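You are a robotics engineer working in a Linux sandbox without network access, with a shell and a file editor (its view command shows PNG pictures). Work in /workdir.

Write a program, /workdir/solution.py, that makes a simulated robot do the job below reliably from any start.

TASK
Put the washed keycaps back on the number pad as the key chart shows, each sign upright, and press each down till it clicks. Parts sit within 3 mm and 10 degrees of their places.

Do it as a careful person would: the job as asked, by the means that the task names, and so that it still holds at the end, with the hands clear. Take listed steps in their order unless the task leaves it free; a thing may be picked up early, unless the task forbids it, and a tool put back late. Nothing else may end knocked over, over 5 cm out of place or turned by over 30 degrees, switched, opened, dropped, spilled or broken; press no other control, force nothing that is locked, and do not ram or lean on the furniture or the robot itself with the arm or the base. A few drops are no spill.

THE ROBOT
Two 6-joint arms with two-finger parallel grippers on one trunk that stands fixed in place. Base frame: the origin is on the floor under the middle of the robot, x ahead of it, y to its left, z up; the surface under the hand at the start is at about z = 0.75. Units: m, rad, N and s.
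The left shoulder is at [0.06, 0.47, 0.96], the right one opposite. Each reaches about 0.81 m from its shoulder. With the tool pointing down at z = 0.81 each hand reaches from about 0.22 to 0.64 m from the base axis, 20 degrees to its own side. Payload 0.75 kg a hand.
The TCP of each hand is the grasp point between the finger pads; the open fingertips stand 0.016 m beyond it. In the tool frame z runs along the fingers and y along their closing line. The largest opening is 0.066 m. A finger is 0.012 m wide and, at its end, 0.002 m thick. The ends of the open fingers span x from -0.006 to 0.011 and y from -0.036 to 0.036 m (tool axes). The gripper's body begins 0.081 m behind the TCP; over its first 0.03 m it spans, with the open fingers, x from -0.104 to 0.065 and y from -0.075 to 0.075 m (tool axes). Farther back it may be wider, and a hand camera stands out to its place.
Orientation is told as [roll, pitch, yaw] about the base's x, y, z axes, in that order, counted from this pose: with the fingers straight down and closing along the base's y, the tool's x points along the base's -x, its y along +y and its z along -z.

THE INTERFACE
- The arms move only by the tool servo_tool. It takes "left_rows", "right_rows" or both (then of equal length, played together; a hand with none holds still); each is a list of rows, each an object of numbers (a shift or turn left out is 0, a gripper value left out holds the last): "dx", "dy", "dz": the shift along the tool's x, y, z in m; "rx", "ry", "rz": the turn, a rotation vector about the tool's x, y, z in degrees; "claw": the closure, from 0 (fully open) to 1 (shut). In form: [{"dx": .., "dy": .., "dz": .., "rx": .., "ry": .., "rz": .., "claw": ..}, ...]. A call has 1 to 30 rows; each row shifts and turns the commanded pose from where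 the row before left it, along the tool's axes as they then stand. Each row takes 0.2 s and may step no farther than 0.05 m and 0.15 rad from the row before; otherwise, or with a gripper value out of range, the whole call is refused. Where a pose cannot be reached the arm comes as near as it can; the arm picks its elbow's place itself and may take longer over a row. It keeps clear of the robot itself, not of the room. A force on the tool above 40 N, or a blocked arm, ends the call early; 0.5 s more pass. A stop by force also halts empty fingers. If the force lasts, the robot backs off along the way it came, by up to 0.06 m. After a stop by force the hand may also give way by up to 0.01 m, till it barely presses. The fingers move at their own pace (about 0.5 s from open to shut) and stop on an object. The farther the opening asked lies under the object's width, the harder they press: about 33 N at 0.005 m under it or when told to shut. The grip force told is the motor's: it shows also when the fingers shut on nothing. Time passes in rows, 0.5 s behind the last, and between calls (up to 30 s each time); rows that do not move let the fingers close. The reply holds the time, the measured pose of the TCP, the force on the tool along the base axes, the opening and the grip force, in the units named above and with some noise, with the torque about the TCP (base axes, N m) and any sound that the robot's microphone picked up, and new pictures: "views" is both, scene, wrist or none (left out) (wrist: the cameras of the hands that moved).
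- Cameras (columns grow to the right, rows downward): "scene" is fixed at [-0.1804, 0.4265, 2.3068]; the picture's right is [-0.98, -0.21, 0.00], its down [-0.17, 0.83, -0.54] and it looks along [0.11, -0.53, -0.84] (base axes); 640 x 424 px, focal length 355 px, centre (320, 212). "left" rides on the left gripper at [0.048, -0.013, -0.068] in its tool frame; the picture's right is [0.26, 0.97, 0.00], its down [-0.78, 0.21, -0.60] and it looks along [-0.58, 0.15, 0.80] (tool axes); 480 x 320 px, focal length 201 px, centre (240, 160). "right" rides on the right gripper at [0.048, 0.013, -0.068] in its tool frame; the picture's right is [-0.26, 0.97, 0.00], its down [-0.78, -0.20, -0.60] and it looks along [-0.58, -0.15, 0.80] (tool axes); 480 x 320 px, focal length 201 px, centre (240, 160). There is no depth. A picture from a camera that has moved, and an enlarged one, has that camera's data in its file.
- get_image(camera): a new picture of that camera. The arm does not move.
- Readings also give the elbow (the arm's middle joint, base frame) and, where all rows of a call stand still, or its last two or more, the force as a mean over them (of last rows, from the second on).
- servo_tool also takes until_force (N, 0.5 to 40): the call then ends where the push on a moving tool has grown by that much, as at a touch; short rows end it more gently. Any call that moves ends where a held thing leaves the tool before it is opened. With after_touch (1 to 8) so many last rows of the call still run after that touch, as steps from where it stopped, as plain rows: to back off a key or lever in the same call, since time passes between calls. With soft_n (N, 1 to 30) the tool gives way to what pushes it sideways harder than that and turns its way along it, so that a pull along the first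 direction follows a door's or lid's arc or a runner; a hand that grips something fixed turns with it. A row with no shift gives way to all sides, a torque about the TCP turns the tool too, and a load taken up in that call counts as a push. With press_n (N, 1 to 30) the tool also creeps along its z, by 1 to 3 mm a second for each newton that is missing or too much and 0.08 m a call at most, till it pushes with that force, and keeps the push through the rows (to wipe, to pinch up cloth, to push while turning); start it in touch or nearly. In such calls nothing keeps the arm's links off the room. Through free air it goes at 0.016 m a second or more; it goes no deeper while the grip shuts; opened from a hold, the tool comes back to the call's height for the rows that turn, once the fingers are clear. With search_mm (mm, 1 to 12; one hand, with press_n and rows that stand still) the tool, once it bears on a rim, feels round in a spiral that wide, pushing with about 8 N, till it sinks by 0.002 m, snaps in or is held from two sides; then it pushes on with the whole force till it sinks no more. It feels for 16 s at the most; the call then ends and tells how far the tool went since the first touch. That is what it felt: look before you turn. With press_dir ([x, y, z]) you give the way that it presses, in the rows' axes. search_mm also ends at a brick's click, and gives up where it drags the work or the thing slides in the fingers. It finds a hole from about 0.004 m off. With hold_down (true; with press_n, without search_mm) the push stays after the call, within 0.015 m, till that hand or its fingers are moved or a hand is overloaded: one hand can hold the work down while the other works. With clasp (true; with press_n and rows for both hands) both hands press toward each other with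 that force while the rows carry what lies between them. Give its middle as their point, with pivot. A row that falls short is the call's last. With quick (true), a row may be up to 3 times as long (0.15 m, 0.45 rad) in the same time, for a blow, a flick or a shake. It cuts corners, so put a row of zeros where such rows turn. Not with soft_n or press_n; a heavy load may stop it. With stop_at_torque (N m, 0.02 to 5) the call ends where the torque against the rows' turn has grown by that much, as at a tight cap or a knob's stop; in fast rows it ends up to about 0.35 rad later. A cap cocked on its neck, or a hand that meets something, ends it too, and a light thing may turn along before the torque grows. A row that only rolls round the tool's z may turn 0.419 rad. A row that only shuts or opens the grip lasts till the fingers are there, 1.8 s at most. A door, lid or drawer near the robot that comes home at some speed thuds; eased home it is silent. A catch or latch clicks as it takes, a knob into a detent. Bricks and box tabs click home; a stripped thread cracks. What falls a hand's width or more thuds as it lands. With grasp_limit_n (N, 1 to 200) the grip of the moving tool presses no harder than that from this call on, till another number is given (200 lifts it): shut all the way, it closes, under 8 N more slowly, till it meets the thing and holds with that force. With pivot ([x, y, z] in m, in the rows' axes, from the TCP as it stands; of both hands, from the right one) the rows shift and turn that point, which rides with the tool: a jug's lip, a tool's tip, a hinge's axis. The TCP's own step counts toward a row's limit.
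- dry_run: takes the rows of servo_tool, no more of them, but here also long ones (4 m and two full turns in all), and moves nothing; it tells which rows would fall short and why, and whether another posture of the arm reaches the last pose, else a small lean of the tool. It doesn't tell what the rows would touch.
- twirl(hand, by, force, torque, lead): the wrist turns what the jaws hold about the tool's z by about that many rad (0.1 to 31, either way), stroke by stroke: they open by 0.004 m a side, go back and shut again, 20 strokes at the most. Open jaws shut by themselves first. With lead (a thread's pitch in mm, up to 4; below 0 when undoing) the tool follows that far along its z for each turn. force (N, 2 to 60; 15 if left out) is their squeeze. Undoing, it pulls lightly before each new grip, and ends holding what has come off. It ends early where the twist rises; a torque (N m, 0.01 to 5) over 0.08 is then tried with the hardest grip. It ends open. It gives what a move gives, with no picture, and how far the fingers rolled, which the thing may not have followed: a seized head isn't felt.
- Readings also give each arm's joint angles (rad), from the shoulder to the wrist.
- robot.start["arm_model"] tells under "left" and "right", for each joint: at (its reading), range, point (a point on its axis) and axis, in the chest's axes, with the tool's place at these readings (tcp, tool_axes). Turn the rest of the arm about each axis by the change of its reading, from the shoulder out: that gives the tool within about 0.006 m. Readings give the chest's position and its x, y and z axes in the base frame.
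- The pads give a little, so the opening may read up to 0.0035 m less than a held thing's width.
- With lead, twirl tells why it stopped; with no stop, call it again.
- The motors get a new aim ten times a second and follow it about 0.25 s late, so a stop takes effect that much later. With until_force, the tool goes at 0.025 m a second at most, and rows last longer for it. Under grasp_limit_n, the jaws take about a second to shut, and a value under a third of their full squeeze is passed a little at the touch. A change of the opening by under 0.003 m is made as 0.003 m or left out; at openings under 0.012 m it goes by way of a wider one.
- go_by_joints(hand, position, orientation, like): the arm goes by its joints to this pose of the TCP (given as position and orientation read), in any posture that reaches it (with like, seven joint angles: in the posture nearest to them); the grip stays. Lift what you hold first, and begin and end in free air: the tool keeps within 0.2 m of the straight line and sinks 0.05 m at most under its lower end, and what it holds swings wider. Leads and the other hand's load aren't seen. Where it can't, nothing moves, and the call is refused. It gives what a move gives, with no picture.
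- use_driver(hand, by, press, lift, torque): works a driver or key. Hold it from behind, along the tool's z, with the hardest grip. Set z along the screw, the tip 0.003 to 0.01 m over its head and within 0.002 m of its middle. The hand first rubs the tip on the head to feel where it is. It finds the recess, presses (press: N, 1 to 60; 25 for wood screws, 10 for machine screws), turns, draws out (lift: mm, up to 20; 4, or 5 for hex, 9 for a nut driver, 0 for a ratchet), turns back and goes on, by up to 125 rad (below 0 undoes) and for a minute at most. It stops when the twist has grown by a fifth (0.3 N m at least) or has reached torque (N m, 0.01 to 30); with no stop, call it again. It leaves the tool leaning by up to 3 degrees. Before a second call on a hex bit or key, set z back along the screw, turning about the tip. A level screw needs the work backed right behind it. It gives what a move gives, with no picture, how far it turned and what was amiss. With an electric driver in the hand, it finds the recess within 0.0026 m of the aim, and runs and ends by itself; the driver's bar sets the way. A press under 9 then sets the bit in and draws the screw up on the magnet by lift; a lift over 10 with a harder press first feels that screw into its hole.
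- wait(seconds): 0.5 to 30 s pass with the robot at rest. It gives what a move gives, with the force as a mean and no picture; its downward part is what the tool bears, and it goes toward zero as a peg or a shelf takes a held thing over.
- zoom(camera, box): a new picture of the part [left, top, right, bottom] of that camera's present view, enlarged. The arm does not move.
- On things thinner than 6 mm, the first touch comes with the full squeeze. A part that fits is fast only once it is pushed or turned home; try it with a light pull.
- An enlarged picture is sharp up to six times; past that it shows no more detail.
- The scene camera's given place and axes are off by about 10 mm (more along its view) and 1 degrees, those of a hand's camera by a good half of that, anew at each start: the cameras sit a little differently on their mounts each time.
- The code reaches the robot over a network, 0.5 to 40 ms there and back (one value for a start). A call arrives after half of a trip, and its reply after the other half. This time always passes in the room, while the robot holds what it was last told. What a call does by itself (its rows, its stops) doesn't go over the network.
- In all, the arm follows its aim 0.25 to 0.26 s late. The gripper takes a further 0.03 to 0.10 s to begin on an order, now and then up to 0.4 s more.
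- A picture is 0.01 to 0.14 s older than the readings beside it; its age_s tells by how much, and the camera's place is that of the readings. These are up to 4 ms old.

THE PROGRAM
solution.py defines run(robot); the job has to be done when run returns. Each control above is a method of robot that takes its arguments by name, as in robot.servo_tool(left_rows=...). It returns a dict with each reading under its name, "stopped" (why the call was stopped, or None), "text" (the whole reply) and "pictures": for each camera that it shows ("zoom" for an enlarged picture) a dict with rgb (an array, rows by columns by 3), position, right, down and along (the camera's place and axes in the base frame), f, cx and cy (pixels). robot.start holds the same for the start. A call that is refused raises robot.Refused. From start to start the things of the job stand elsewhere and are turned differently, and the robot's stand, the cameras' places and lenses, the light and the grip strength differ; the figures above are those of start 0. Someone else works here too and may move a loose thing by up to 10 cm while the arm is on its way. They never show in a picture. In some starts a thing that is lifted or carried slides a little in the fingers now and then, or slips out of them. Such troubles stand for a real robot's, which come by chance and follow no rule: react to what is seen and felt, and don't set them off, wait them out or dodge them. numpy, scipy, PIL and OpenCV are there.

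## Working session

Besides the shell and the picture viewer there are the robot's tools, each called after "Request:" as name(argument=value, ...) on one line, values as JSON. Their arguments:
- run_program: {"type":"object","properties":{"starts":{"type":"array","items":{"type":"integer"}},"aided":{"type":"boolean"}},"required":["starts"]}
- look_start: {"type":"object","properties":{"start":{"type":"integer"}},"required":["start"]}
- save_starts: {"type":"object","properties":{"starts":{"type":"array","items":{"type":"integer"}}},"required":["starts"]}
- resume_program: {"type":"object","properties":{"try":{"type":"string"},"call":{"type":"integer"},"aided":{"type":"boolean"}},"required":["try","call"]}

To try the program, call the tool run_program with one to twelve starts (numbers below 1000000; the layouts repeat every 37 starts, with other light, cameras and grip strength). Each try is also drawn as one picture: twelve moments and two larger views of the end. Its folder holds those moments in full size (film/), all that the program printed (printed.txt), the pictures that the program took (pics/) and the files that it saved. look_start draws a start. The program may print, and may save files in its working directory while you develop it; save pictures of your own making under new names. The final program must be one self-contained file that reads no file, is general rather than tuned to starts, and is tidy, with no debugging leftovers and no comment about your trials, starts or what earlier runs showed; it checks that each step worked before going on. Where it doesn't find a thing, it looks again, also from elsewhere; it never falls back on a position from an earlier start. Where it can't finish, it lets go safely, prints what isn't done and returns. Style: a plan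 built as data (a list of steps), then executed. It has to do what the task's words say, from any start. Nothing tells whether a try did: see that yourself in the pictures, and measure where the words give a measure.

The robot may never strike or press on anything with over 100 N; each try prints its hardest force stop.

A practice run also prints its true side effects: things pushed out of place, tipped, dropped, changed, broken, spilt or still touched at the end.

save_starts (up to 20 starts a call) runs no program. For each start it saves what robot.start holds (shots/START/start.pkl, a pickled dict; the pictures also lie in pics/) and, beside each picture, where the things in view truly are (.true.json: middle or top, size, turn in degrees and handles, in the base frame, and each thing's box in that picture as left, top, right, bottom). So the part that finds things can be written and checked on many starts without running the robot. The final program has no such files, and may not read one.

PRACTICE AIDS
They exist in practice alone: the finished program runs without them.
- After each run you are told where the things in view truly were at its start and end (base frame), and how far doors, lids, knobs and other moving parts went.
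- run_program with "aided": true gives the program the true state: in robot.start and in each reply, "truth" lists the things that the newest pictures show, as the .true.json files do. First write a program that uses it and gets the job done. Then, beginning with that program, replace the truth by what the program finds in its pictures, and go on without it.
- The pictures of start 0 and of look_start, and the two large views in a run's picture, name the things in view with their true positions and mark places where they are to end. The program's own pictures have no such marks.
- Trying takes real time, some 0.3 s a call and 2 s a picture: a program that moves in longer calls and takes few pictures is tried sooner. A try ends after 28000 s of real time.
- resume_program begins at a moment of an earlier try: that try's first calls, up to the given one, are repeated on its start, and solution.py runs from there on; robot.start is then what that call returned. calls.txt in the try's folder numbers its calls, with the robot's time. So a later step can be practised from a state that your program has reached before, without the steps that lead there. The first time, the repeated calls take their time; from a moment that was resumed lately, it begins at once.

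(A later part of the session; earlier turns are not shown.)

Request:
run_program(starts=[3016,6001,7013,8008])

```text
start 3016: the program ran to its end; ended at 1125 s after 948 calls; force stops 1, the hardest at 40 N; side effects: none; picture: runs/023_start3016/film.png
truly, at the start (base frame, m): number pad middle [0.545, 0.09, 0.768], turned -90.0 degrees; keycap middle [0.422, 0.328, 0.764], turned -92.0 degrees; keycap middle [0.606, -0.145, 0.764], turned -70.0 degrees; keycap middle [0.375, 0.388, 0.764], turned -145.0 degrees; keycap middle [0.601, 0.413, 0.764], turned -86.0 degrees; keycap middle [0.509, 0.245, 0.764], turned -89.0 degrees; keycap middle [0.575, -0.055, 0.764], turned -71.0 degrees; keycap middle [0.425, 0.24, 0.764], turned -100.0 degrees; long keycap middle [0.606, 0.242, 0.764], turned -108.0 degrees; keycap middle [0.511, 0.416, 0.764], turned -82.0 degrees; keycap middle [0.514, 0.328, 0.764], turned -110.0 degrees; keycap middle [0.331, -0.251, 0.763], turned 93.0 degrees; keycap middle [0.646, -0.212, 0.764], turned 65.0 degrees; keycap middle [0.515, -0.146, 0.764], turned -75.0 degrees; long keycap middle [0.338, -0.14, 0.764], turned 160.0 degrees; long keycap middle [0.604, 0.321, 0.764], turned -71.0 degrees
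truly, at the end (base frame, m): number pad middle [0.548, 0.092, 0.768], turned -91.0 degrees; keycap middle [0.606, 0.141, 0.782], turned -90.0 degrees; keycap middle [0.606, 0.108, 0.782], turned -90.0 degrees; keycap middle [0.605, 0.075, 0.782], turned -91.0 degrees; keycap middle [0.605, 0.042, 0.782], turned -91.0 degrees; keycap middle [0.573, 0.141, 0.782], turned -91.0 degrees; keycap middle [0.399, 0.367, 0.764], turned -32.0 degrees; keycap middle [0.572, 0.075, 0.782], turned -90.0 degrees; long keycap middle [0.556, 0.043, 0.782], turned -91.0 degrees; keycap middle [0.54, 0.142, 0.782], turned -91.0 degrees; keycap middle [0.54, 0.109, 0.783], turned -91.0 degrees; keycap middle [0.539, 0.076, 0.782], turned -91.0 degrees; keycap middle [0.507, 0.142, 0.782], turned -90.0 degrees; keycap middle [0.507, 0.109, 0.782], turned -91.0 degrees; keycap middle [0.506, 0.076, 0.782], turned -90.0 degrees; long keycap middle [0.49, 0.043, 0.782], turned -91.0 degrees
140 Setback: cap NUM is not where it was.
243 DROP 5 low 244 Setback: test drop.
401 DROP DEL over 402 Setback: test drop.
456 Setback: the right arm did not get through (stopped in row 10 (right hand): the held thing left the tool; the commanded pose is now the measured one).
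472 DROP 8 over 473 Setback: test drop.
482 Setback: cap 8 is not where it was.
499 Setback: cap 3 cannot be made out in the hand.
691 Setback: cap 8 is not where it was.
704 Setback: the left arm did not get through (stopped in row 4 (left hand): the force on the tool passed its limit at 40 N (the readings are from after the stop); the commanded pose is now the measured one).
713 Setback: a cap was heard to come loose.
732 Setback: these caps do not look right: 9.
741 Setback: cap 9 is not on its stem.
748 Setback: cap 8 is not where it was.
774 Setback: the fingers have met something on their way down.
790 Setback: a cap was heard to come loose.
Not done: cap 8 is not on its stem.
calls 948 clock 1206

start 6001: the program ran to its end; ended at 1038 s after 853 calls; force stops 0; side effects: none; picture: runs/023_start6001/film.png
truly, at the start (base frame, m): number pad middle [0.545, -0.01, 0.768], turned -90.0 degrees; keycap middle [0.462, 0.279, 0.764], turned -146.0 degrees; keycap middle [0.606, -0.245, 0.764], turned -70.0 degrees; keycap middle [0.36, 0.297, 0.764], turned -24.0 degrees; keycap middle [0.569, 0.32, 0.764], turned -39.0 degrees; keycap middle [0.509, 0.145, 0.764], turned -89.0 degrees; keycap middle [0.52, -0.16, 0.764], turned -85.0 degrees; keycap middle [0.425, 0.14, 0.764], turned -100.0 degrees; long keycap middle [0.606, 0.142, 0.764], turned -108.0 degrees; keycap middle [0.511, 0.316, 0.764], turned -82.0 degrees; keycap middle [0.55, 0.254, 0.764], turned 58.0 degrees; keycap middle [0.511, -0.334, 0.764], turned -99.0 degrees; keycap middle [0.354, -0.322, 0.764], turned -142.0 degrees; keycap middle [0.608, -0.332, 0.764], turned -106.0 degrees; keycap middle [0.503, -0.27, 0.764], turned -21.0 degrees; long keycap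 middle [0.423, -0.244, 0.764], turned -104.0 degrees
truly, at the end (base frame, m): number pad middle [0.55, -0.013, 0.768], turned -91.0 degrees; keycap middle [0.609, 0.035, 0.782], turned -91.0 degrees; keycap middle [0.608, 0.002, 0.782], turned -91.0 degrees; keycap middle [0.608, -0.031, 0.782], turned -91.0 degrees; keycap middle [0.607, -0.064, 0.782], turned -92.0 degrees; keycap middle [0.576, 0.036, 0.782], turned -91.0 degrees; keycap middle [0.575, 0.003, 0.782], turned -91.0 degrees; keycap middle [0.575, -0.03, 0.782], turned -91.0 degrees; long keycap middle [0.557, -0.063, 0.782], turned -91.0 degrees; keycap middle [0.543, 0.037, 0.782], turned -91.0 degrees; keycap middle [0.542, 0.004, 0.782], turned -92.0 degrees; keycap middle [0.542, -0.029, 0.782], turned -91.0 degrees; keycap middle [0.51, 0.037, 0.782], turned -91.0 degrees; keycap middle [0.509, 0.005, 0.782], turned -91.0 degrees; keycap middle [0.509, -0.028, 0.782], turned -92.0 degrees; long keycap middle [0.491, -0.061, 0.782], turned -91.0 degrees
Setback: the number pad has not come to its workplace.
318 DROP 2 low 319 Setback: test drop.
380 DROP / over 381 Setback: test drop.
452 DROP 7 over 453 Setback: test drop.
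486 Setback: cap / cannot be made out in the hand.
All caps are on their stems and pressed home.
calls 853 clock 1083

start 7013: the program ran to its end; ended at 1670 s after 1239 calls; force stops 0; side effects: kp num on the floor; picture: runs/023_start7013/film.png
truly, at the start (base frame, m): number pad middle [0.511, -0.02, 0.768], turned 65.0 degrees; keycap middle [0.372, 0.228, 0.764], turned -92.0 degrees; keycap middle [0.546, -0.246, 0.764], turned -20.0 degrees; keycap middle [0.309, 0.282, 0.764], turned -10.0 degrees; keycap middle [0.596, 0.297, 0.764], turned 131.0 degrees; keycap middle [0.459, 0.145, 0.764], turned -89.0 degrees; keycap middle [0.516, -0.199, 0.764], turned 95.0 degrees; keycap middle [0.375, 0.14, 0.764], turned -100.0 degrees; long keycap middle [0.556, 0.142, 0.764], turned -108.0 degrees; keycap middle [0.461, 0.316, 0.764], turned -82.0 degrees; keycap middle [0.463, 0.228, 0.764], turned -110.0 degrees; keycap middle [0.39, -0.353, 0.764], turned -44.0 degrees; keycap middle [0.465, -0.246, 0.764], turned -75.0 degrees; long keycap middle [0.373, -0.244, 0.764], turned -104.0 degrees; long keycap middle [0.554, 0.221, 0.764], turned -71.0 degrees; keycap middle [0.377, -0.181, 0.764], turned -15.0 degrees
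truly, at the end (base frame, m): number pad middle [0.517, -0.022, 0.768], turned 64.0 degrees; keycap middle [0.457, -0.012, 0.782], turned 65.0 degrees; keycap middle [0.472, 0.018, 0.782], turned 64.0 degrees; keycap middle [0.486, 0.047, 0.782], turned 64.0 degrees; keycap middle [0.473, -0.056, 0.782], turned 64.0 degrees; keycap middle [0.487, -0.026, 0.782], turned 64.0 degrees; keycap middle [0.501, 0.003, 0.782], turned 64.0 degrees; long keycap middle [0.531, 0.026, 0.782], turned 64.0 degrees; keycap middle [0.502, -0.07, 0.782], turned 63.0 degrees; keycap middle [0.517, -0.041, 0.782], turned 64.0 degrees; keycap middle [0.531, -0.011, 0.782], turned 64.0 degrees; keycap middle [0.532, -0.085, 0.782], turned 64.0 degrees; keycap middle [0.546, -0.055, 0.782], turned 64.0 degrees; keycap middle [0.561, -0.025, 0.782], turned 64.0 degrees; long keycap middle [0.59, -0.003, 0.782], turned 64.0 degrees; long keycap middle [0.569, -0.084, 0.782], turned 65.0 degrees
truly, parts that move: spray trigger turns from 0 (shut) to 19 (open) degrees: -0 at the start, -0 to -0 on the way, -0 at the end
270 DROP 8 low 271 Setback: test drop.
393 DROP 7 over 394 Setback: test drop.
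448 DROP NUM over 449 Setback: test drop.
Setback: cap NUM is not in sight.
889 Setback: the right arm did not get through (out of reach).
Setback: cap NUM is not in sight.
Setback: cap NUM is not in sight.
Not done: cap NUM is not on its stem.
calls 1239 clock 1724

start 8008: the program ran to its end; ended at 1231 s after 946 calls; force stops 2, the hardest at 43 N; side effects: none; picture: runs/023_start8008/film.png
truly, at the start (base frame, m): number pad middle [0.495, 0.04, 0.768], turned -90.0 degrees; keycap middle [0.372, 0.278, 0.764], turned -92.0 degrees; keycap middle [0.521, -0.185, 0.764], turned -62.0 degrees; keycap middle [0.333, 0.354, 0.764], turned 170.0 degrees; keycap middle [0.595, 0.354, 0.764], turned -166.0 degrees; keycap middle [0.459, 0.195, 0.764], turned -89.0 degrees; keycap middle [0.442, -0.081, 0.764], turned 29.0 degrees; keycap middle [0.375, 0.19, 0.764], turned -100.0 degrees; long keycap middle [0.556, 0.192, 0.764], turned -108.0 degrees; keycap middle [0.461, 0.366, 0.764], turned -82.0 degrees; keycap middle [0.463, 0.278, 0.764], turned -110.0 degrees; keycap middle [0.461, -0.284, 0.764], turned -99.0 degrees; keycap middle [0.403, -0.292, 0.764], turned 34.0 degrees; keycap middle [0.545, -0.247, 0.764], turned -95.0 degrees; keycap middle [0.445, -0.19, 0.764], turned 130.0 degrees; long keycap middle [0.373, -0.194, 0.764], turned -104.0 degrees
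truly, at the end (base frame, m): number pad middle [0.496, 0.038, 0.768], turned -91.0 degrees; keycap middle [0.555, 0.086, 0.782], turned -91.0 degrees; keycap middle [0.554, 0.053, 0.782], turned -91.0 degrees; keycap middle [0.553, 0.02, 0.782], turned -91.0 degrees; keycap middle [0.553, -0.013, 0.782], turned -91.0 degrees; keycap middle [0.522, 0.087, 0.782], turned -91.0 degrees; keycap middle [0.521, 0.054, 0.782], turned -91.0 degrees; keycap middle [0.52, 0.021, 0.782], turned -91.0 degrees; long keycap middle [0.503, -0.012, 0.782], turned -91.0 degrees; keycap middle [0.489, 0.088, 0.782], turned -91.0 degrees; keycap middle [0.488, 0.055, 0.782], turned -91.0 degrees; keycap middle [0.487, 0.022, 0.782], turned -91.0 degrees; keycap middle [0.456, 0.088, 0.782], turned -91.0 degrees; keycap middle [0.455, 0.055, 0.782], turned -91.0 degrees; keycap middle [0.454, 0.022, 0.782], turned -91.0 degrees; long keycap middle [0.437, -0.01, 0.782], turned -91.0 degrees
327 DROP + over 328 Setback: test drop.
473 DROP ENT over 474 Setback: test drop.
655 DROP 6 over 656 Setback: test drop.
669 Setback: the fingers have met something on their way down.
684 Setback: the left arm did not get through (stopped in row 6 (left hand): the force on the tool passed its limit at 40 N (the readings are from after the stop); the commanded pose is now the measured one).
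703 Setback: the left arm did not get through (stopped in row 1 (left hand): the force on the tool passed its limit at 43 N (the readings are from after the stop); the commanded pose is now the measured one).
719 Setback: the fingers have met something on their way down.
735 Setback: the fingers have met something on their way down.
870 Setback: these caps do not look right: 9.
879 Setback: cap 9 is not on its stem.
All caps are on their stems and pressed home.
calls 946 clock 1284
```

```bash
cd /workdir && cat dev/build.sh && dev/build.sh && python3 dev/lint.py; wc -l solution.py; diff solution.py dev/clean_023.py && echo same
```

```text
#!/bin/bash
cd /workdir; cat src/p*.py "$@" > solution.py
1837 lines
1836 solution.py
same
```

```bash
cd /workdir && cat src/p6_job.py
```

```text
# ---------------------------------------------------------------- the steps

CAP_TOP_Z = BOARD_Z + CAP_HEIGHT
# Where to look for the pad, and for the chart and the caps as seen from the pad (x ahead, y outward).
PAD_SEARCH = [(0.47, 0), (0.38, 0), (0.56, 0), (0.47, -0.15), (0.47, 0.15), (0.35, -0.25), (0.35, 0.25)]
CHART_SEARCH = [(0.26, 0.04), (0.26, -0.04), (0.26, 0.16), (0.26, -0.16), (0.18, 0), (0.34, 0)]
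CAP_SEARCH = [(-0.15, 0.25), (0.05, 0.25), (-0.17, 0.38), (-0.17, 0.1), (0.03, 0.38), (0.03, 0.1), (-0.26, 0.28),
              (0.15, 0.36), (0.1, 0), (-0.06, 0.5)]
MOST_SETBACKS, PATIENCE = 5, 3600  # how often a step is tried, and for how many seconds the work goes on


class Job:
    """The steps of the job. Each checks its result and raises a Setback if that is not as it should be."""

    def __init__(self, robot):
        self.arms = {side: Arm(robot, side) for side in ("right", "left")}
        self.busy = self.arms["right"]  # the arm that has moved last
        self.desk = Desk()
        self.worker, self.workplace = None, None  # the side that seats the caps, and where the pad lies for that
        self.blue = np.zeros((0, 2), np.float32)
        self.unread = []  # where something was seen that may be a cap
        self.setbacks = collections.Counter()
        self.attempt = None  # the arm, the cap or cell and the grip that were tried last
        self.checked = False

    def use(self, side):
        for arm in self.arms.values():
            if arm.side != side:
                arm.park()
        self.busy = self.arms[side]
        return self.busy

    def nearer_side(self, point):
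        return min(SHOULDER, key=lambda side: length(point - SHOULDER[side]))

    def view(self, side, point, distance, swing=0.0, least_slope=15 * DEG):
        arm = self.use(side)
        arm.travel(arm.view_of(point, distance, swing, least_slope), FULL_OPENING)
        return arm.look()

    # ------------------------------------------------------------ finding things

    def sight_bare_pad(self, side, places):
        """The first sight (arm, picture, pose) of the whole pad when looking at these places."""
        arm = self.arms[side]
        for point in places:
            for swing in (0, -0.4):
                picture = self.view(side, point, 0.33, swing)
                arm.learn_mount(picture)
                pad, marks = find_bare_pad(picture), stem_marks(picture)
                if pad is not None:
                    return arm, picture, pad
                if len(marks) < 4:
                    break
                point = np.median(picture.at_height(marks, PAD_Z), axis=0)
        raise Setback("the number pad is not in sight")

    def get_bearings(self):
        """Find the pad, and learn from it how the arms and cameras truly stand."""
        places, sights = [np.array([x, y, PAD_Z]) for x, y in PAD_SEARCH], []
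        for side, arm in self.arms.items():
            sights.append(self.sight_bare_pad(side, places))
            places.insert(0, np.array([*sights[-1][2][:2, 3], PAD_Z]))
            for distance, swing, slope in ((0.26, 0, 15), (0.26, -0.6, 15), (0.25, 0.4, 35)):
                picture = self.view(side, places[0], distance, swing, slope * DEG)
                arm.learn_mount(picture)
                pad = find_bare_pad(picture)
                if pad is not None:
                    sights.append((arm, picture, pad))
            if not arm.shifts:
                raise Setback(f"the {side} camera does not show its fingertips")
        self.desk.pad = self.desk.home = learn_bias(sights)
        if self.desk.pad is None:
            raise Setback("the views of the number pad disagree")

    def study_chart(self):
        desk = self.desk
        for (ahead, outward), side in itertools.product(CHART_SEARCH, self.arms):
            arm = self.arms[side]
            point = desk.home[:3, 3] + (ahead, -outward * arm.inward, 0.09)
            for swing in (-0.3, -0.5):
                picture = self.view(side, point, 0.45, swing, 60 * DEG)
                cells = chart_cells(picture)
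                if len(cells) < 4:
                    break
                ray = picture.rays(np.vstack(cells)[:, 0].mean(axis=0))
                point = picture.pose[:3, 3] + ray / length(ray) * length(point - picture.pose[:3, 3])
                chart = read_chart(picture) or read_chart(arm.look(point, 1.7))
                if chart:
                    desk.chart, desk.chart_face = chart
                    return
        raise Setback("the key chart cannot be read")

    def before_chart(self, points):
        return carry(inverse(self.desk.chart_face), points)[..., 2] > 0

    def note_board(self, picture):
        points = board_points(picture)
        points = np.vstack([self.blue, points[self.before_chart(points), :2]]).astype(np.float32)
        if len(points) > 2:
            self.blue = cv2.convexHull(points)[:, 0]
            (x, y), size, angle = cv2.minAreaRect(self.blue)
            self.desk.board = level(x, y, BOARD_Z, angle * DEG), np.array(size) / 2

    def scan(self, point, swing=0.0):
        """Look at a part of the desk and note the caps there that are not where they were last seen."""
        desk, close_ups = self.desk, []
        picture = self.view(self.nearer_side(point), point, 0.28, swing)
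        if self.workplace is None:
            self.note_board(picture)
        if desk.board is None:
            return

        def is_new(mark):
            return all(outside(picture.at_height(picture.project(mark), pose[2, 3] - 5 * MM), pose, half_size(sign))
                       > 6 * MM for pose, sign in desk.loose_caps())

        marks = cap_marks(picture, np.array([*point[:2], CAP_TOP_Z - 5 * MM]),
                          carry(desk.board[0], box_corners(desk.board[1], 0, 0))[:4, :2],
                          desk.seated_caps(fit_pad(picture, desk.pad, desk.seated)[0]))
        marks = [mark for mark in marks if self.before_chart(mark) and picture.pixel_size(mark) < 2.2 * MM]
        for mark in itertools.islice(filter(is_new, sorted(marks, key=lambda mark: outside(mark, *desk.board))), 14):
            on_pad = desk.on_pad(frame(mark))
            top = picture.at_height(picture.project(mark), CAP_TOP_Z + 20 * MM * on_pad)
            seen_in, inland = picture, outside(top, *desk.board) < -25 * MM
            reading = inland and read_sign(picture, frame(top), 22 * MM, desk.seated.values(), 0.94)
            if not reading:
                seen_in = self.close_up(picture, top, close_ups)
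                reading = read_cap(seen_in, top, 22 * MM, desk.seated.values())
            if reading and abs(reading[1][2, 3] - top[2]) < 35 * MM:
                sign, pose = reading
                desk.caps[sign] = settled(frame(seen_in.at_height(seen_in.project(pose[:3, 3]), top[2]), pose[:3, :3]))
            if is_new(mark) and self.workplace is not None and outside(top, *desk.board) < 0:
                desk.note_fallen(seen_in, frame(top))
            if is_new(mark) and not on_pad:
                self.unread.append(top)

    def close_up(self, picture, point, earlier):
        """An enlarged picture of a point in the present view; one of the earlier ones if that shows it."""
        around = point + box_corners((30 * MM, 30 * MM), 0, 0)
        fitting = [close_up for close_up in earlier if close_up.shows(around).all()]
        if not fitting:
            earlier.append(self.busy.look(point, float(np.clip(picture.pixel_size(point) / (0.4 * MM), 2, 6))))
        return (fitting or earlier)[-1]

    def lookouts(self):
        """Where and from which side to look for caps: at likely places, and closer at whatever could not be read."""
        desk, swing, visited = self.desk, (0, -0.5, 0.5)[self.setbacks.total() % 3], []
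        self.unread.clear()
        for index in range(0, len(CAP_SEARCH), 2):
            for side, (ahead, outward) in itertools.product(SHOULDER, CAP_SEARCH[index:index + 2]):
                yield np.array([*desk.home[:2, 3] + (ahead, -outward * self.arms[side].inward), CAP_TOP_Z]), swing
            for _ in range(2):
                known = visited + [cap[:3, 3] for cap in desk.caps.values()]
                marks = [mark for mark in self.unread if outside(mark, *desk.board) < 20 * MM * (1 + index)
                         and all(length(mark - place) > 40 * MM for place in known)]
                if marks:
                    visited.append(min(marks, key=lambda mark: outside(mark, *desk.board)))
                    yield from ((visited[-1], swing + more) for more in (0.5, -0.5))

    def survey(self):
        """Look over the desk till all loose caps are found, or one that has fallen over.

        The first four looks also show the board.
        """
        desk = self.desk
        for count, (point, swing) in enumerate(self.lookouts()):
            if (desk.fallen() or not desk.missing()) and (count >= 4 or self.workplace is not None):
                break
            self.scan(point, swing)
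        if desk.board is None:
            raise Setback("the board is not in sight")

    def inspect(self, arm, guess):
        """Note the cap that a close look shows near a pose."""
        picture = arm.look(guess[:3, 3], 2.5)
        reading = read_cap(picture, guess[:3, 3], 25 * MM, self.desk.seated.values())
        if reading:
            self.desk.caps[reading[0]] = reading[1]
        else:
            self.desk.note_fallen(picture, guess)

    def find_pad(self):
        """Find the pad anew, by its stems or by the sign of a seated cap."""
        desk = self.desk
        places = [desk.pad[:3, 3]] + [np.array([x, y, PAD_Z]) for x, y in PAD_SEARCH]
        if not desk.seated:
            desk.pad = flat(self.sight_bare_pad(self.nearer_side(places[0]), places)[2])
            return
        for point, swing in itertools.product(places, (0, -0.6)):
            side = self.nearer_side(point)
            picture = self.view(side, point, 0.26, swing)
            for guess in self.likely_pads(side, picture, point):
                pad, cells = fit_pad(picture, flat(guess), desk.seated)
                if len(cells) >= 9 and cells & set(desk.seated):
                    desk.pad = flat(pad)
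                    return
        raise Setback("the number pad is not in sight")

    def likely_pads(self, side, picture, point):
        """Poses that the pad may have: its last one, and those that fit the stems or the signs around a point."""
        desk = self.desk
        yield from (pad for pad in (desk.pad, find_bare_pad(picture)) if pad is not None)
        around = point[:2] + box_corners((0.2, 0.2), 0, 0)[:4, :2]
        marks = cap_marks(picture, np.array([*point[:2], PAD_Z + SEATED_TOP]), around)
        for mark in sorted(marks, key=lambda mark: length(mark - point))[:10]:
            reading = read_sign(self.arms[side].look(mark, 3), frame(mark), 22 * MM)
            if reading and reading[0] in desk.seated.values():
                yield level(*reading[1][:2, 3], mark[2], yaw_of(reading[1])) @ inverse(
                    seat_of(np.eye(4), desk.chart.index(reading[0])))

    def see_pad(self, arm, slack):
        """Refine the pad's pose, which should be right within the slack, from where the hand is.

        Tells whether the picture bore it out; a small correction needs less to be seen than a large one.
        """
        desk, rough = self.desk, slack > 5 * MM
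        pad, cells = fit_pad(arm.look(), flat(desk.pad) if rough else desk.pad, desk.seated, shift_slack=slack)
        if len(cells) < (3 if rough else 1) or length((pad - desk.pad)[:2, 3]) > slack + 4 * MM:
            return False
        desk.pad = pad
        return True

    def hover(self, arm, over, opening=None):
        """Bring the hand over a place on the pad, and as high as it takes to see the pad from there."""
        for height in (40 * MM, 65 * MM, 100 * MM):
            arm.travel(over(height), opening)
            if self.see_pad(arm, 12 * MM):
                return
        raise Setback("the number pad is not where it was")

    def see_held(self, arm):
        """Check that the cap is still in the hand, and measure how it sits there."""
        sign = arm.holds
        if arm.opening < CAP_HEIGHT - 4 * MM:
            arm.holds = None
            raise Setback(f"cap {sign} has slipped out of the hand")
        picture = arm.look(carry(arm.pose, arm.held[:3, 3]), 2.5)
        for lean in (0, 15, -15, 30, -30):
            swing = frame((0, 0, FINGERTIP - 4 * MM), about_y(lean * DEG)) @ frame((0, 0, 4 * MM - FINGERTIP))
            cap = fit_cap(picture, sign, arm.pose @ swing @ arm.held, 10 * MM, 6 * DEG)
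            if cap is not None:
                arm.held = inverse(arm.pose) @ cap
                return
        raise Setback(f"cap {sign} cannot be made out in the hand")

    # ------------------------------------------------------------ moving caps

    def descend(self, arm, goal):
        """Lower the open fingers around something, and make up for a stop too high or too low."""
        if length((arm.pose - goal)[:2, 3]) > 3 * MM:
            arm.move(raised(goal, 14 * MM), stride=6 * MM)
        arm.move(goal, stride=6 * MM)
        if abs(arm.pose[2, 3] - goal[2, 3]) > 2.5 * MM:
            arm.move(goal, stride=6 * MM, touching=True)
        if arm.pose[2, 3] - goal[2, 3] > 5 * MM:
            raise Setback("the fingers have met something on their way down")

    def grasp(self, arm, sign, cap, grip, tolerance):
        """Close the fingers on a cap and lift it; it has to be as wide as expected, within the tolerance."""
        self.attempt = arm.side, sign, grip.tobytes()
        arm.heard.clear()
        self.descend(arm, flat(cap) @ grip)
        arm.grip(0)
        if abs(arm.opening - width_in(sign, grip)) > tolerance:
            raise Setback(f"the fingers have missed cap {sign}")
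        arm.holds, arm.hold, arm.held = sign, grip, inverse(grip)
        arm.rise()
        self.heed_pop(arm)

    def heed_pop(self, arm):
        """After a pop, any of the seated caps below the hand may have come loose and has to be pressed again."""
        desk, popped = self.desk, arm.last_sound == "pop"
        arm.heard.clear()
        if popped:
            desk.clicked -= {cell for cell, sign in desk.seated.items()
                             if outside(arm.pose[:3, 3], seat_of(desk.pad, cell), half_size(sign)) < 35 * MM}
            raise Setback("a cap was heard to come loose")

    def pick(self, arm, sign, grip):
        desk = self.desk
        self.attempt = arm.side, sign, grip.tobytes()
        cost = desk.grip_cost(arm.side, sign, grip)
        arm.travel(raised(flat(desk.caps[sign]) @ grip, 50 * MM), opening_for(sign, grip, PICK_PLAY))
        self.inspect(arm, desk.caps.pop(sign))
        if sign not in desk.caps or desk.grip_cost(arm.side, sign, grip) > cost + 8:
            raise Setback(f"cap {sign} is not where it was")
        arm.move(raised(flat(desk.caps[sign]) @ grip, 17 * MM), stride=0.012, opening=desk.finger_room(sign, grip)[1])
< truncated lines 291-359 >
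...aight to its stem."""
        desk = self.desk
        if sign not in desk.caps:
            self.survey()
            self.turn_up()
        for _ in range(4):
            if sign not in desk.caps:
                raise Setback(f"cap {sign} is not in sight")
            if desk.seating_grip(self.worker, sign) is not None:
                return
            self.shift(sign)
        raise Setback(f"cap {sign} cannot be brought within reach")

    # ------------------------------------------------------------ seating caps

    def thread(self, arm, cell):
        """Lower the held cap onto its stem; tells whether the stem has entered it."""
        def over(height):
            return seat_of(self.desk.pad, cell) @ frame(UP * height) @ inverse(arm.held)

        def offset(slack):
            self.see_pad(arm, slack)
            return (inverse(seat_of(self.desk.pad, cell)) @ arm.pose @ arm.held)[:3, 3]

        self.hover(arm, over)
        self.see_held(arm)
        aside, depth = abs(arm.held[0, 3]), FINGERTIP - arm.held[2, 3]
        if arm.held[2, 2] > -math.cos(12 * DEG) or aside > 7 * MM or depth < 3 * MM:
            raise Setback(f"cap {arm.holds} sits askew in the hand")
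        arm.move(over(20 * MM), stride=8 * MM)
        self.see_held(arm)
        offset(3 * MM)
        for _ in range(3):
            arm.move(over(10 * MM), stride=6 * MM)
            if length(offset(2 * MM)[:2]) < 2.2 * MM:
                break
        arm.move(over(-0.5 * MM), stride=3 * MM, touching=True)
        left = offset(2 * MM)
        return length(left[:2]) < 3.2 * MM and left[2] < 6 * MM

    def push_home(self, arm):
        """Push harder by steps till a click is heard."""
        for force in (7, 6, 6, 6):
            if arm.last_sound == "click" or arm.load > 28:
                break
            arm.push(force)

    def seat(self, sign):
        desk, arm = self.desk, self.use(self.worker)
        cell = desk.chart.index(sign)
        self.pick(arm, sign, desk.seating_grip(self.worker, sign))
        self.checked = False
        if not any(self.thread(arm, cell) for _ in range(3)):
            raise Setback(f"cap {sign} does not go onto its stem")
        self.push_home(arm)
        desk.seated[cell] = sign
        arm.release(CAP_WIDTH + 2 * PAD_PLAY)
        if arm.last_sound == "click":
            desk.clicked.add(cell)
        else:
            self.heed_pop(arm)
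            self.press(cell)

    def take_hold(self, arm, cell, grip):
        """Grip a bare stem, or the cap on it as that stands."""
        desk, twist = self.desk, 0.0
        sign = desk.seated.get(cell)
        self.attempt = arm.side, cell, grip.tobytes()

        def over(height):
            return flat(desk.top_of(desk.pad, cell)) @ level(0, 0, height, twist) @ grip

        self.hover(arm, over, opening_for(sign, grip, PAD_PLAY))
        if sign and cell not in desk.clicked:
            seat = seat_of(desk.pad, cell)
            reading = read_cap(arm.look(seat[:3, 3], 3), seat[:3, 3], 8 * MM)
            if not reading or reading[0] != sign:
                raise Setback(f"cap {desk.seated.pop(cell)} is not on its stem")
            twist = wrap(yaw_of(reading[1]) - yaw_of(seat))
        arm.move(over(14 * MM), stride=0.01)
        self.see_pad(arm, 3 * MM)
        self.descend(arm, over(0))
        arm.heard.clear()
        self.checked = False
        arm.grip(0)
        if arm.opening < (width_in(sign, grip) if sign else STEM_WIDTH) - 3.5 * MM:
            raise Setback("the fingers have missed the key")

    def set_straight(self, arm, cell, grip):
        """Turn the gripped cap upright on its stem and push it home."""
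        self.see_pad(arm, 3 * MM)
        arm.move(flat(seat_of(self.desk.pad, cell)) @ grip, stride=3 * MM, touching=True)
        self.push_home(arm)

    def press(self, cell):
        """Press a cap that is on its stem but has not been heard to click, or does not look right."""
        desk = self.desk
        cost, side, grip = desk.way_to_press(cell)
        if cost == math.inf:
            raise Setback(f"cap {desk.seated[cell]} cannot be reached")
        arm = self.use(side)
        self.take_hold(arm, cell, grip)
        self.set_straight(arm, cell, grip)
        arm.release(CAP_WIDTH + 2 * PAD_PLAY)
        self.see_pad(arm, 12 * MM)
        if arm.last_sound == "pop" or not desk.sits_right(arm.look(seat_of(desk.pad, cell)[:3, 3], 3), cell):
            raise Setback(f"cap {desk.seated[cell]} does not stay down")
        desk.clicked.add(cell)

    # ------------------------------------------------------------ moving the pad

    def choose_workplace(self):
        places = {side: self.desk.workplace(side) for side in SHOULDER if self.worker in (None, side)}
        self.worker = min(places, key=lambda side: places[side][0])
        self.workplace = places[self.worker][1]

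    def clear_way(self):
        """Move the caps that lie between the pad and its workplace."""
        desk = self.desk
        for _ in range(3):
            self.turn_up()
            while desk.in_the_way(self.workplace):
                self.shift(desk.in_the_way(self.workplace)[0])
            self.scan(np.array([*self.workplace[:2, 3], CAP_TOP_Z]))
            if not desk.in_the_way(self.workplace):
                return
        raise Setback("the pad's way is not clear")

    def slide(self, goal):
        """Slide the pad over the board, holding it by a stem or by a seated cap."""
        desk = self.desk
        if is_near(desk.pad, goal, 10 * MM, 5 * DEG):
            return
        cost, side, cell, grip = desk.handle(goal)
        if cost == math.inf:
            if is_near(desk.pad, goal, 50 * MM, 30 * DEG):
                raise Setback("the number pad cannot be reached")
            self.slide(between(desk.pad, goal, 0.5))
            return self.slide(goal)
        arm = self.use(side)
        self.take_hold(arm, cell, grip)
        self.drag(arm, cell, grip, goal)
        arm.release(opening_for(desk.seated.get(cell), grip, PAD_PLAY))
        if arm.last_sound == "pop":
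            desk.clicked.discard(cell)
            arm.heard.clear()
        self.hover(arm, functools.partial(raised, raised(arm.pose, -40 * MM)))

    def drag(self, arm, cell, grip, goal):
        """Lead the gripped pad to a pose in short legs. A bare stem gives too little hold to turn the pad."""
        desk, start = self.desk, arm.pose
        way, outward = (goal - desk.pad)[:2, 3], wrist_of(arm.side, start)[:2]
        spin = wrap(yaw_of(goal) - yaw_of(desk.pad)) * (cell in desk.seated)
        legs = math.ceil(max(length(way) / (45 * MM), abs(spin) / (6 * DEG), 1))
        # The soft arm trails its load, and rises when it pulls toward its shoulder.
        heading = way / max(length(way), MM)
        lead = np.array([*(5 * MM * heading), 5 * MM * min(heading @ outward / length(outward), 0)])
        for leg in range(legs):
            pad, hand = flat(desk.pad), arm.pose
            onward = level(*between(pad, goal, 1 / (legs - leg))[:3, 3], yaw_of(pad) + spin / legs)
            x, y, _ = carry(onward @ inverse(pad), hand[:3, 3])
            arm.move(frame((x, y, start[2, 3]) + lead, about_z(spin * (leg + 1) / legs) @ start[:3, :3]),
                     stride=8 * MM, touching=True)
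            desk.pad = arm.pose @ inverse(hand) @ desk.pad
            in_sight = self.see_pad(arm, 12 * MM)
            if arm.opening < STEM_WIDTH / 2:
                raise Setback("the fingers have lost the pad")
            if arm.last_sound == "pop" and cell in desk.seated:
                if not in_sight:
                    arm.holds, arm.hold, arm.held = desk.seated.pop(cell), grip, inverse(grip)
                    desk.clicked.discard(cell)
                    raise Setback(f"cap {arm.holds} has come off its stem")
                self.set_straight(arm, cell, grip)

    def fetch_pad(self):
        """Slide the pad to its workplace, which is chosen anew if the pad has turned on the way."""
        self.slide(self.workplace)
        if not is_near(self.desk.pad, self.workplace, 20 * MM, 5 * DEG):
            self.choose_workplace()
        if not self.pad_at(self.workplace):
            raise Setback("the number pad has not come to its workplace")

    def return_pad(self):
        self.slide(self.desk.home)
        if not self.pad_at(self.desk.home):
            raise Setback("the number pad has not come back to its place")

    def pad_at(self, place):
        return is_near(self.desk.pad, place, 20 * MM, 10 * DEG)

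    # ------------------------------------------------------------ the whole

    def check(self):
        """Look at the seated caps; one that does not sit right has to be pressed or seated again."""
        desk = self.desk
        doubtful = set() if self.checked else set(desk.seated)
        for swing in (0, -0.6, 0.5):
            if not doubtful:
                break
            point = carry(desk.pad, STEMS[list(doubtful)].mean(axis=0))
            arm = self.use(self.nearer_side(point))
            arm.travel(arm.view_of(point, 0.25, swing), FULL_OPENING)
            if not self.see_pad(arm, 20 * MM):
                raise Setback("the number pad is not where it was")
            for cell in (cell for cell in sorted(doubtful) if cell in doubtful):
                picture = arm.look(seat_of(desk.pad, cell)[:3, 3], 3)
                doubtful -= {other for other in doubtful if desk.sits_right(picture, other)}
        desk.clicked -= doubtful
        if doubtful:
            raise Setback(f"these caps do not look right: {' '.join(desk.seated[cell] for cell in doubtful)}")
        self.checked = True

    def worth_trying(self, subject):
        in_time = subject == "home" or self.busy.reply["clock"] < PATIENCE
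        return in_time and self.setbacks[subject] < MOST_SETBACKS

    def rank(self, sign):
        """Caps that lie on the pad come first, then those near the worker, and last the lost or troublesome ones."""
        cap = self.desk.caps.get(sign)
        if cap is None:
            return 3, 0
        group = 2 if self.setbacks[sign] > 2 else 0 if self.desk.on_pad(cap) else 1
        return group, length(cap[:3, 3] - SHOULDER[self.worker])

    def plan(self):
        """The steps that are left, each as its subject, its action and the action's arguments."""
        desk = self.desk
        if self.workplace is None:
            steps = ([("bearings", self.get_bearings)] * (desk.home is None)
                     + [("chart", self.study_chart)] * (desk.chart is None)
                     + [("board", self.survey), ("board", self.choose_workplace)])
            return steps if self.worth_trying(steps[0][0]) else []
        loose = [sign for sign in desk.chart if sign not in desk.seated.values() and self.worth_trying(sign)]
        loose.sort(key=self.rank)
        unpressed = [cell for cell, sign in desk.seated.items() if cell not in desk.clicked and self.worth_trying(sign)]
        steps = [(desk.seated[cell], self.press, cell) for cell in unpressed]
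        steps += [(sign, action, sign) for sign in loose for action in (self.fetch, self.seat)]
        if (loose or any(desk.way_to_press(cell)[0] > 12 for cell in unpressed)) and not self.pad_at(self.workplace):
            steps = [("way", self.clear_way), ("way", self.fetch_pad)] + steps
        if desk.fallen() and self.worth_trying("fallen"):
            steps = [("fallen", self.turn_up)] + steps
        away = steps or not self.pad_at(desk.home)
        if steps or not self.checked:
            steps = steps + [("check", self.check)]
        if away and self.worth_trying("home"):
            steps = steps + [("home", self.return_pad), ("check", self.check)]
        return [step for step in steps if self.worth_trying(step[0])]

    def let_go(self):
        """Set down what the hands hold on a free place, and lift them clear."""
        for arm in self.arms.values():
            if arm.holds and arm.opening > CAP_HEIGHT - 4 * MM:
                arm.rise()
                arm.regain_aim()
                way = self.desk.way_to_put(arm.holds, arm.pose @ arm.held, [(0, arm.side, arm.hold)],
                                           self.worker, self.workplace)
                if way is None:
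                    raise Setback(f"there is no free place for cap {arm.holds}")
                self.carry_to(arm, way[2])
                self.put(arm, way[2])
            elif arm.pose[2, 3] < TRAVEL_Z - 10 * MM:
                arm.release(FULL_OPENING if arm.opening > 50 * MM else max(arm.opening, CAP_WIDTH + 2 * PAD_PLAY))
            arm.holds = None
            arm.regain_aim()
            self.heed_pop(arm)

    def recovery(self, subject):
        """The steps after a setback: free the hands, and look again at the pad and at where it happened."""
        self.setbacks[subject] += 1
        self.desk.failed[self.attempt] += 1
        steps = [self.let_go] * 3
        if self.desk.home is not None:
            steps += [self.find_pad]
        if self.workplace is not None:
            steps += [functools.partial(self.look_around, self.busy.pose)]
        return [("recovery", step) for step in steps]

    def look_around(self, place):
        """Look at a place, and if a cap is still missing then, at the pad as well."""
        desk = self.desk
        for pose, swing in ((place, 0), (desk.pad, 0.5), (desk.pad, -0.5)):
            self.scan(np.array([*pose[:2, 3], CAP_TOP_Z]), swing)
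            if desk.fallen() or not desk.missing():
                break

    def undone(self):
        desk = self.desk
        if desk.chart is None:
            return ["no cap is on the pad, as the pad or the key chart was not made out"]
        faults = [f"cap {sign} is not pressed home" if cell in desk.seated else f"cap {sign} is not on its stem"
                  for cell, sign in enumerate(desk.chart) if cell not in desk.clicked]
        return faults + ["the pad is not back in its place"] * (not is_near(desk.pad, desk.home, 40 * MM, 25 * DEG))


def execute(steps, robot):
    """Carry out steps; gives the subject of the one that failed, or None. A fit that breaks down is a failure too."""
    for subject, action, *arguments in steps:
        try:
            action(*arguments)
        except (Setback, robot.Refused, ValueError, cv2.error) as setback:
            print(f"Setback: {setback}.")
            return subject
    return None


def run(robot):
    job = Job(robot)
    while steps := job.plan():
        subject = execute(steps, robot)
        for step in job.recovery(subject) if subject else ():
            execute([step], robot)
    for step in [("hands", job.let_go)] + [("hands", arm.park) for arm in job.arms.values()]:
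        execute([step], robot)
    faults = job.undone()
    print("Not done: " + "; ".join(faults) + "." if faults else "All caps are on their stems and pressed home.")
```

```bash
cd /workdir; python3 -c "
for s in [941147, 302306, 787196, 63255, 190536, 137628, 451130, 569087, 299322, 462014, 659632, 124021]: print(s, s%37)"; ls runs | grep -E "941147|302306|787196|63255|190536|137628|451130|569087|299322|462014|659632|124021"
```

```text
941147 15
302306 16
787196 21
63255 22
190536 23
137628 25
451130 26
569087 27
299322 29
462014 32
659632 33
124021 34
```

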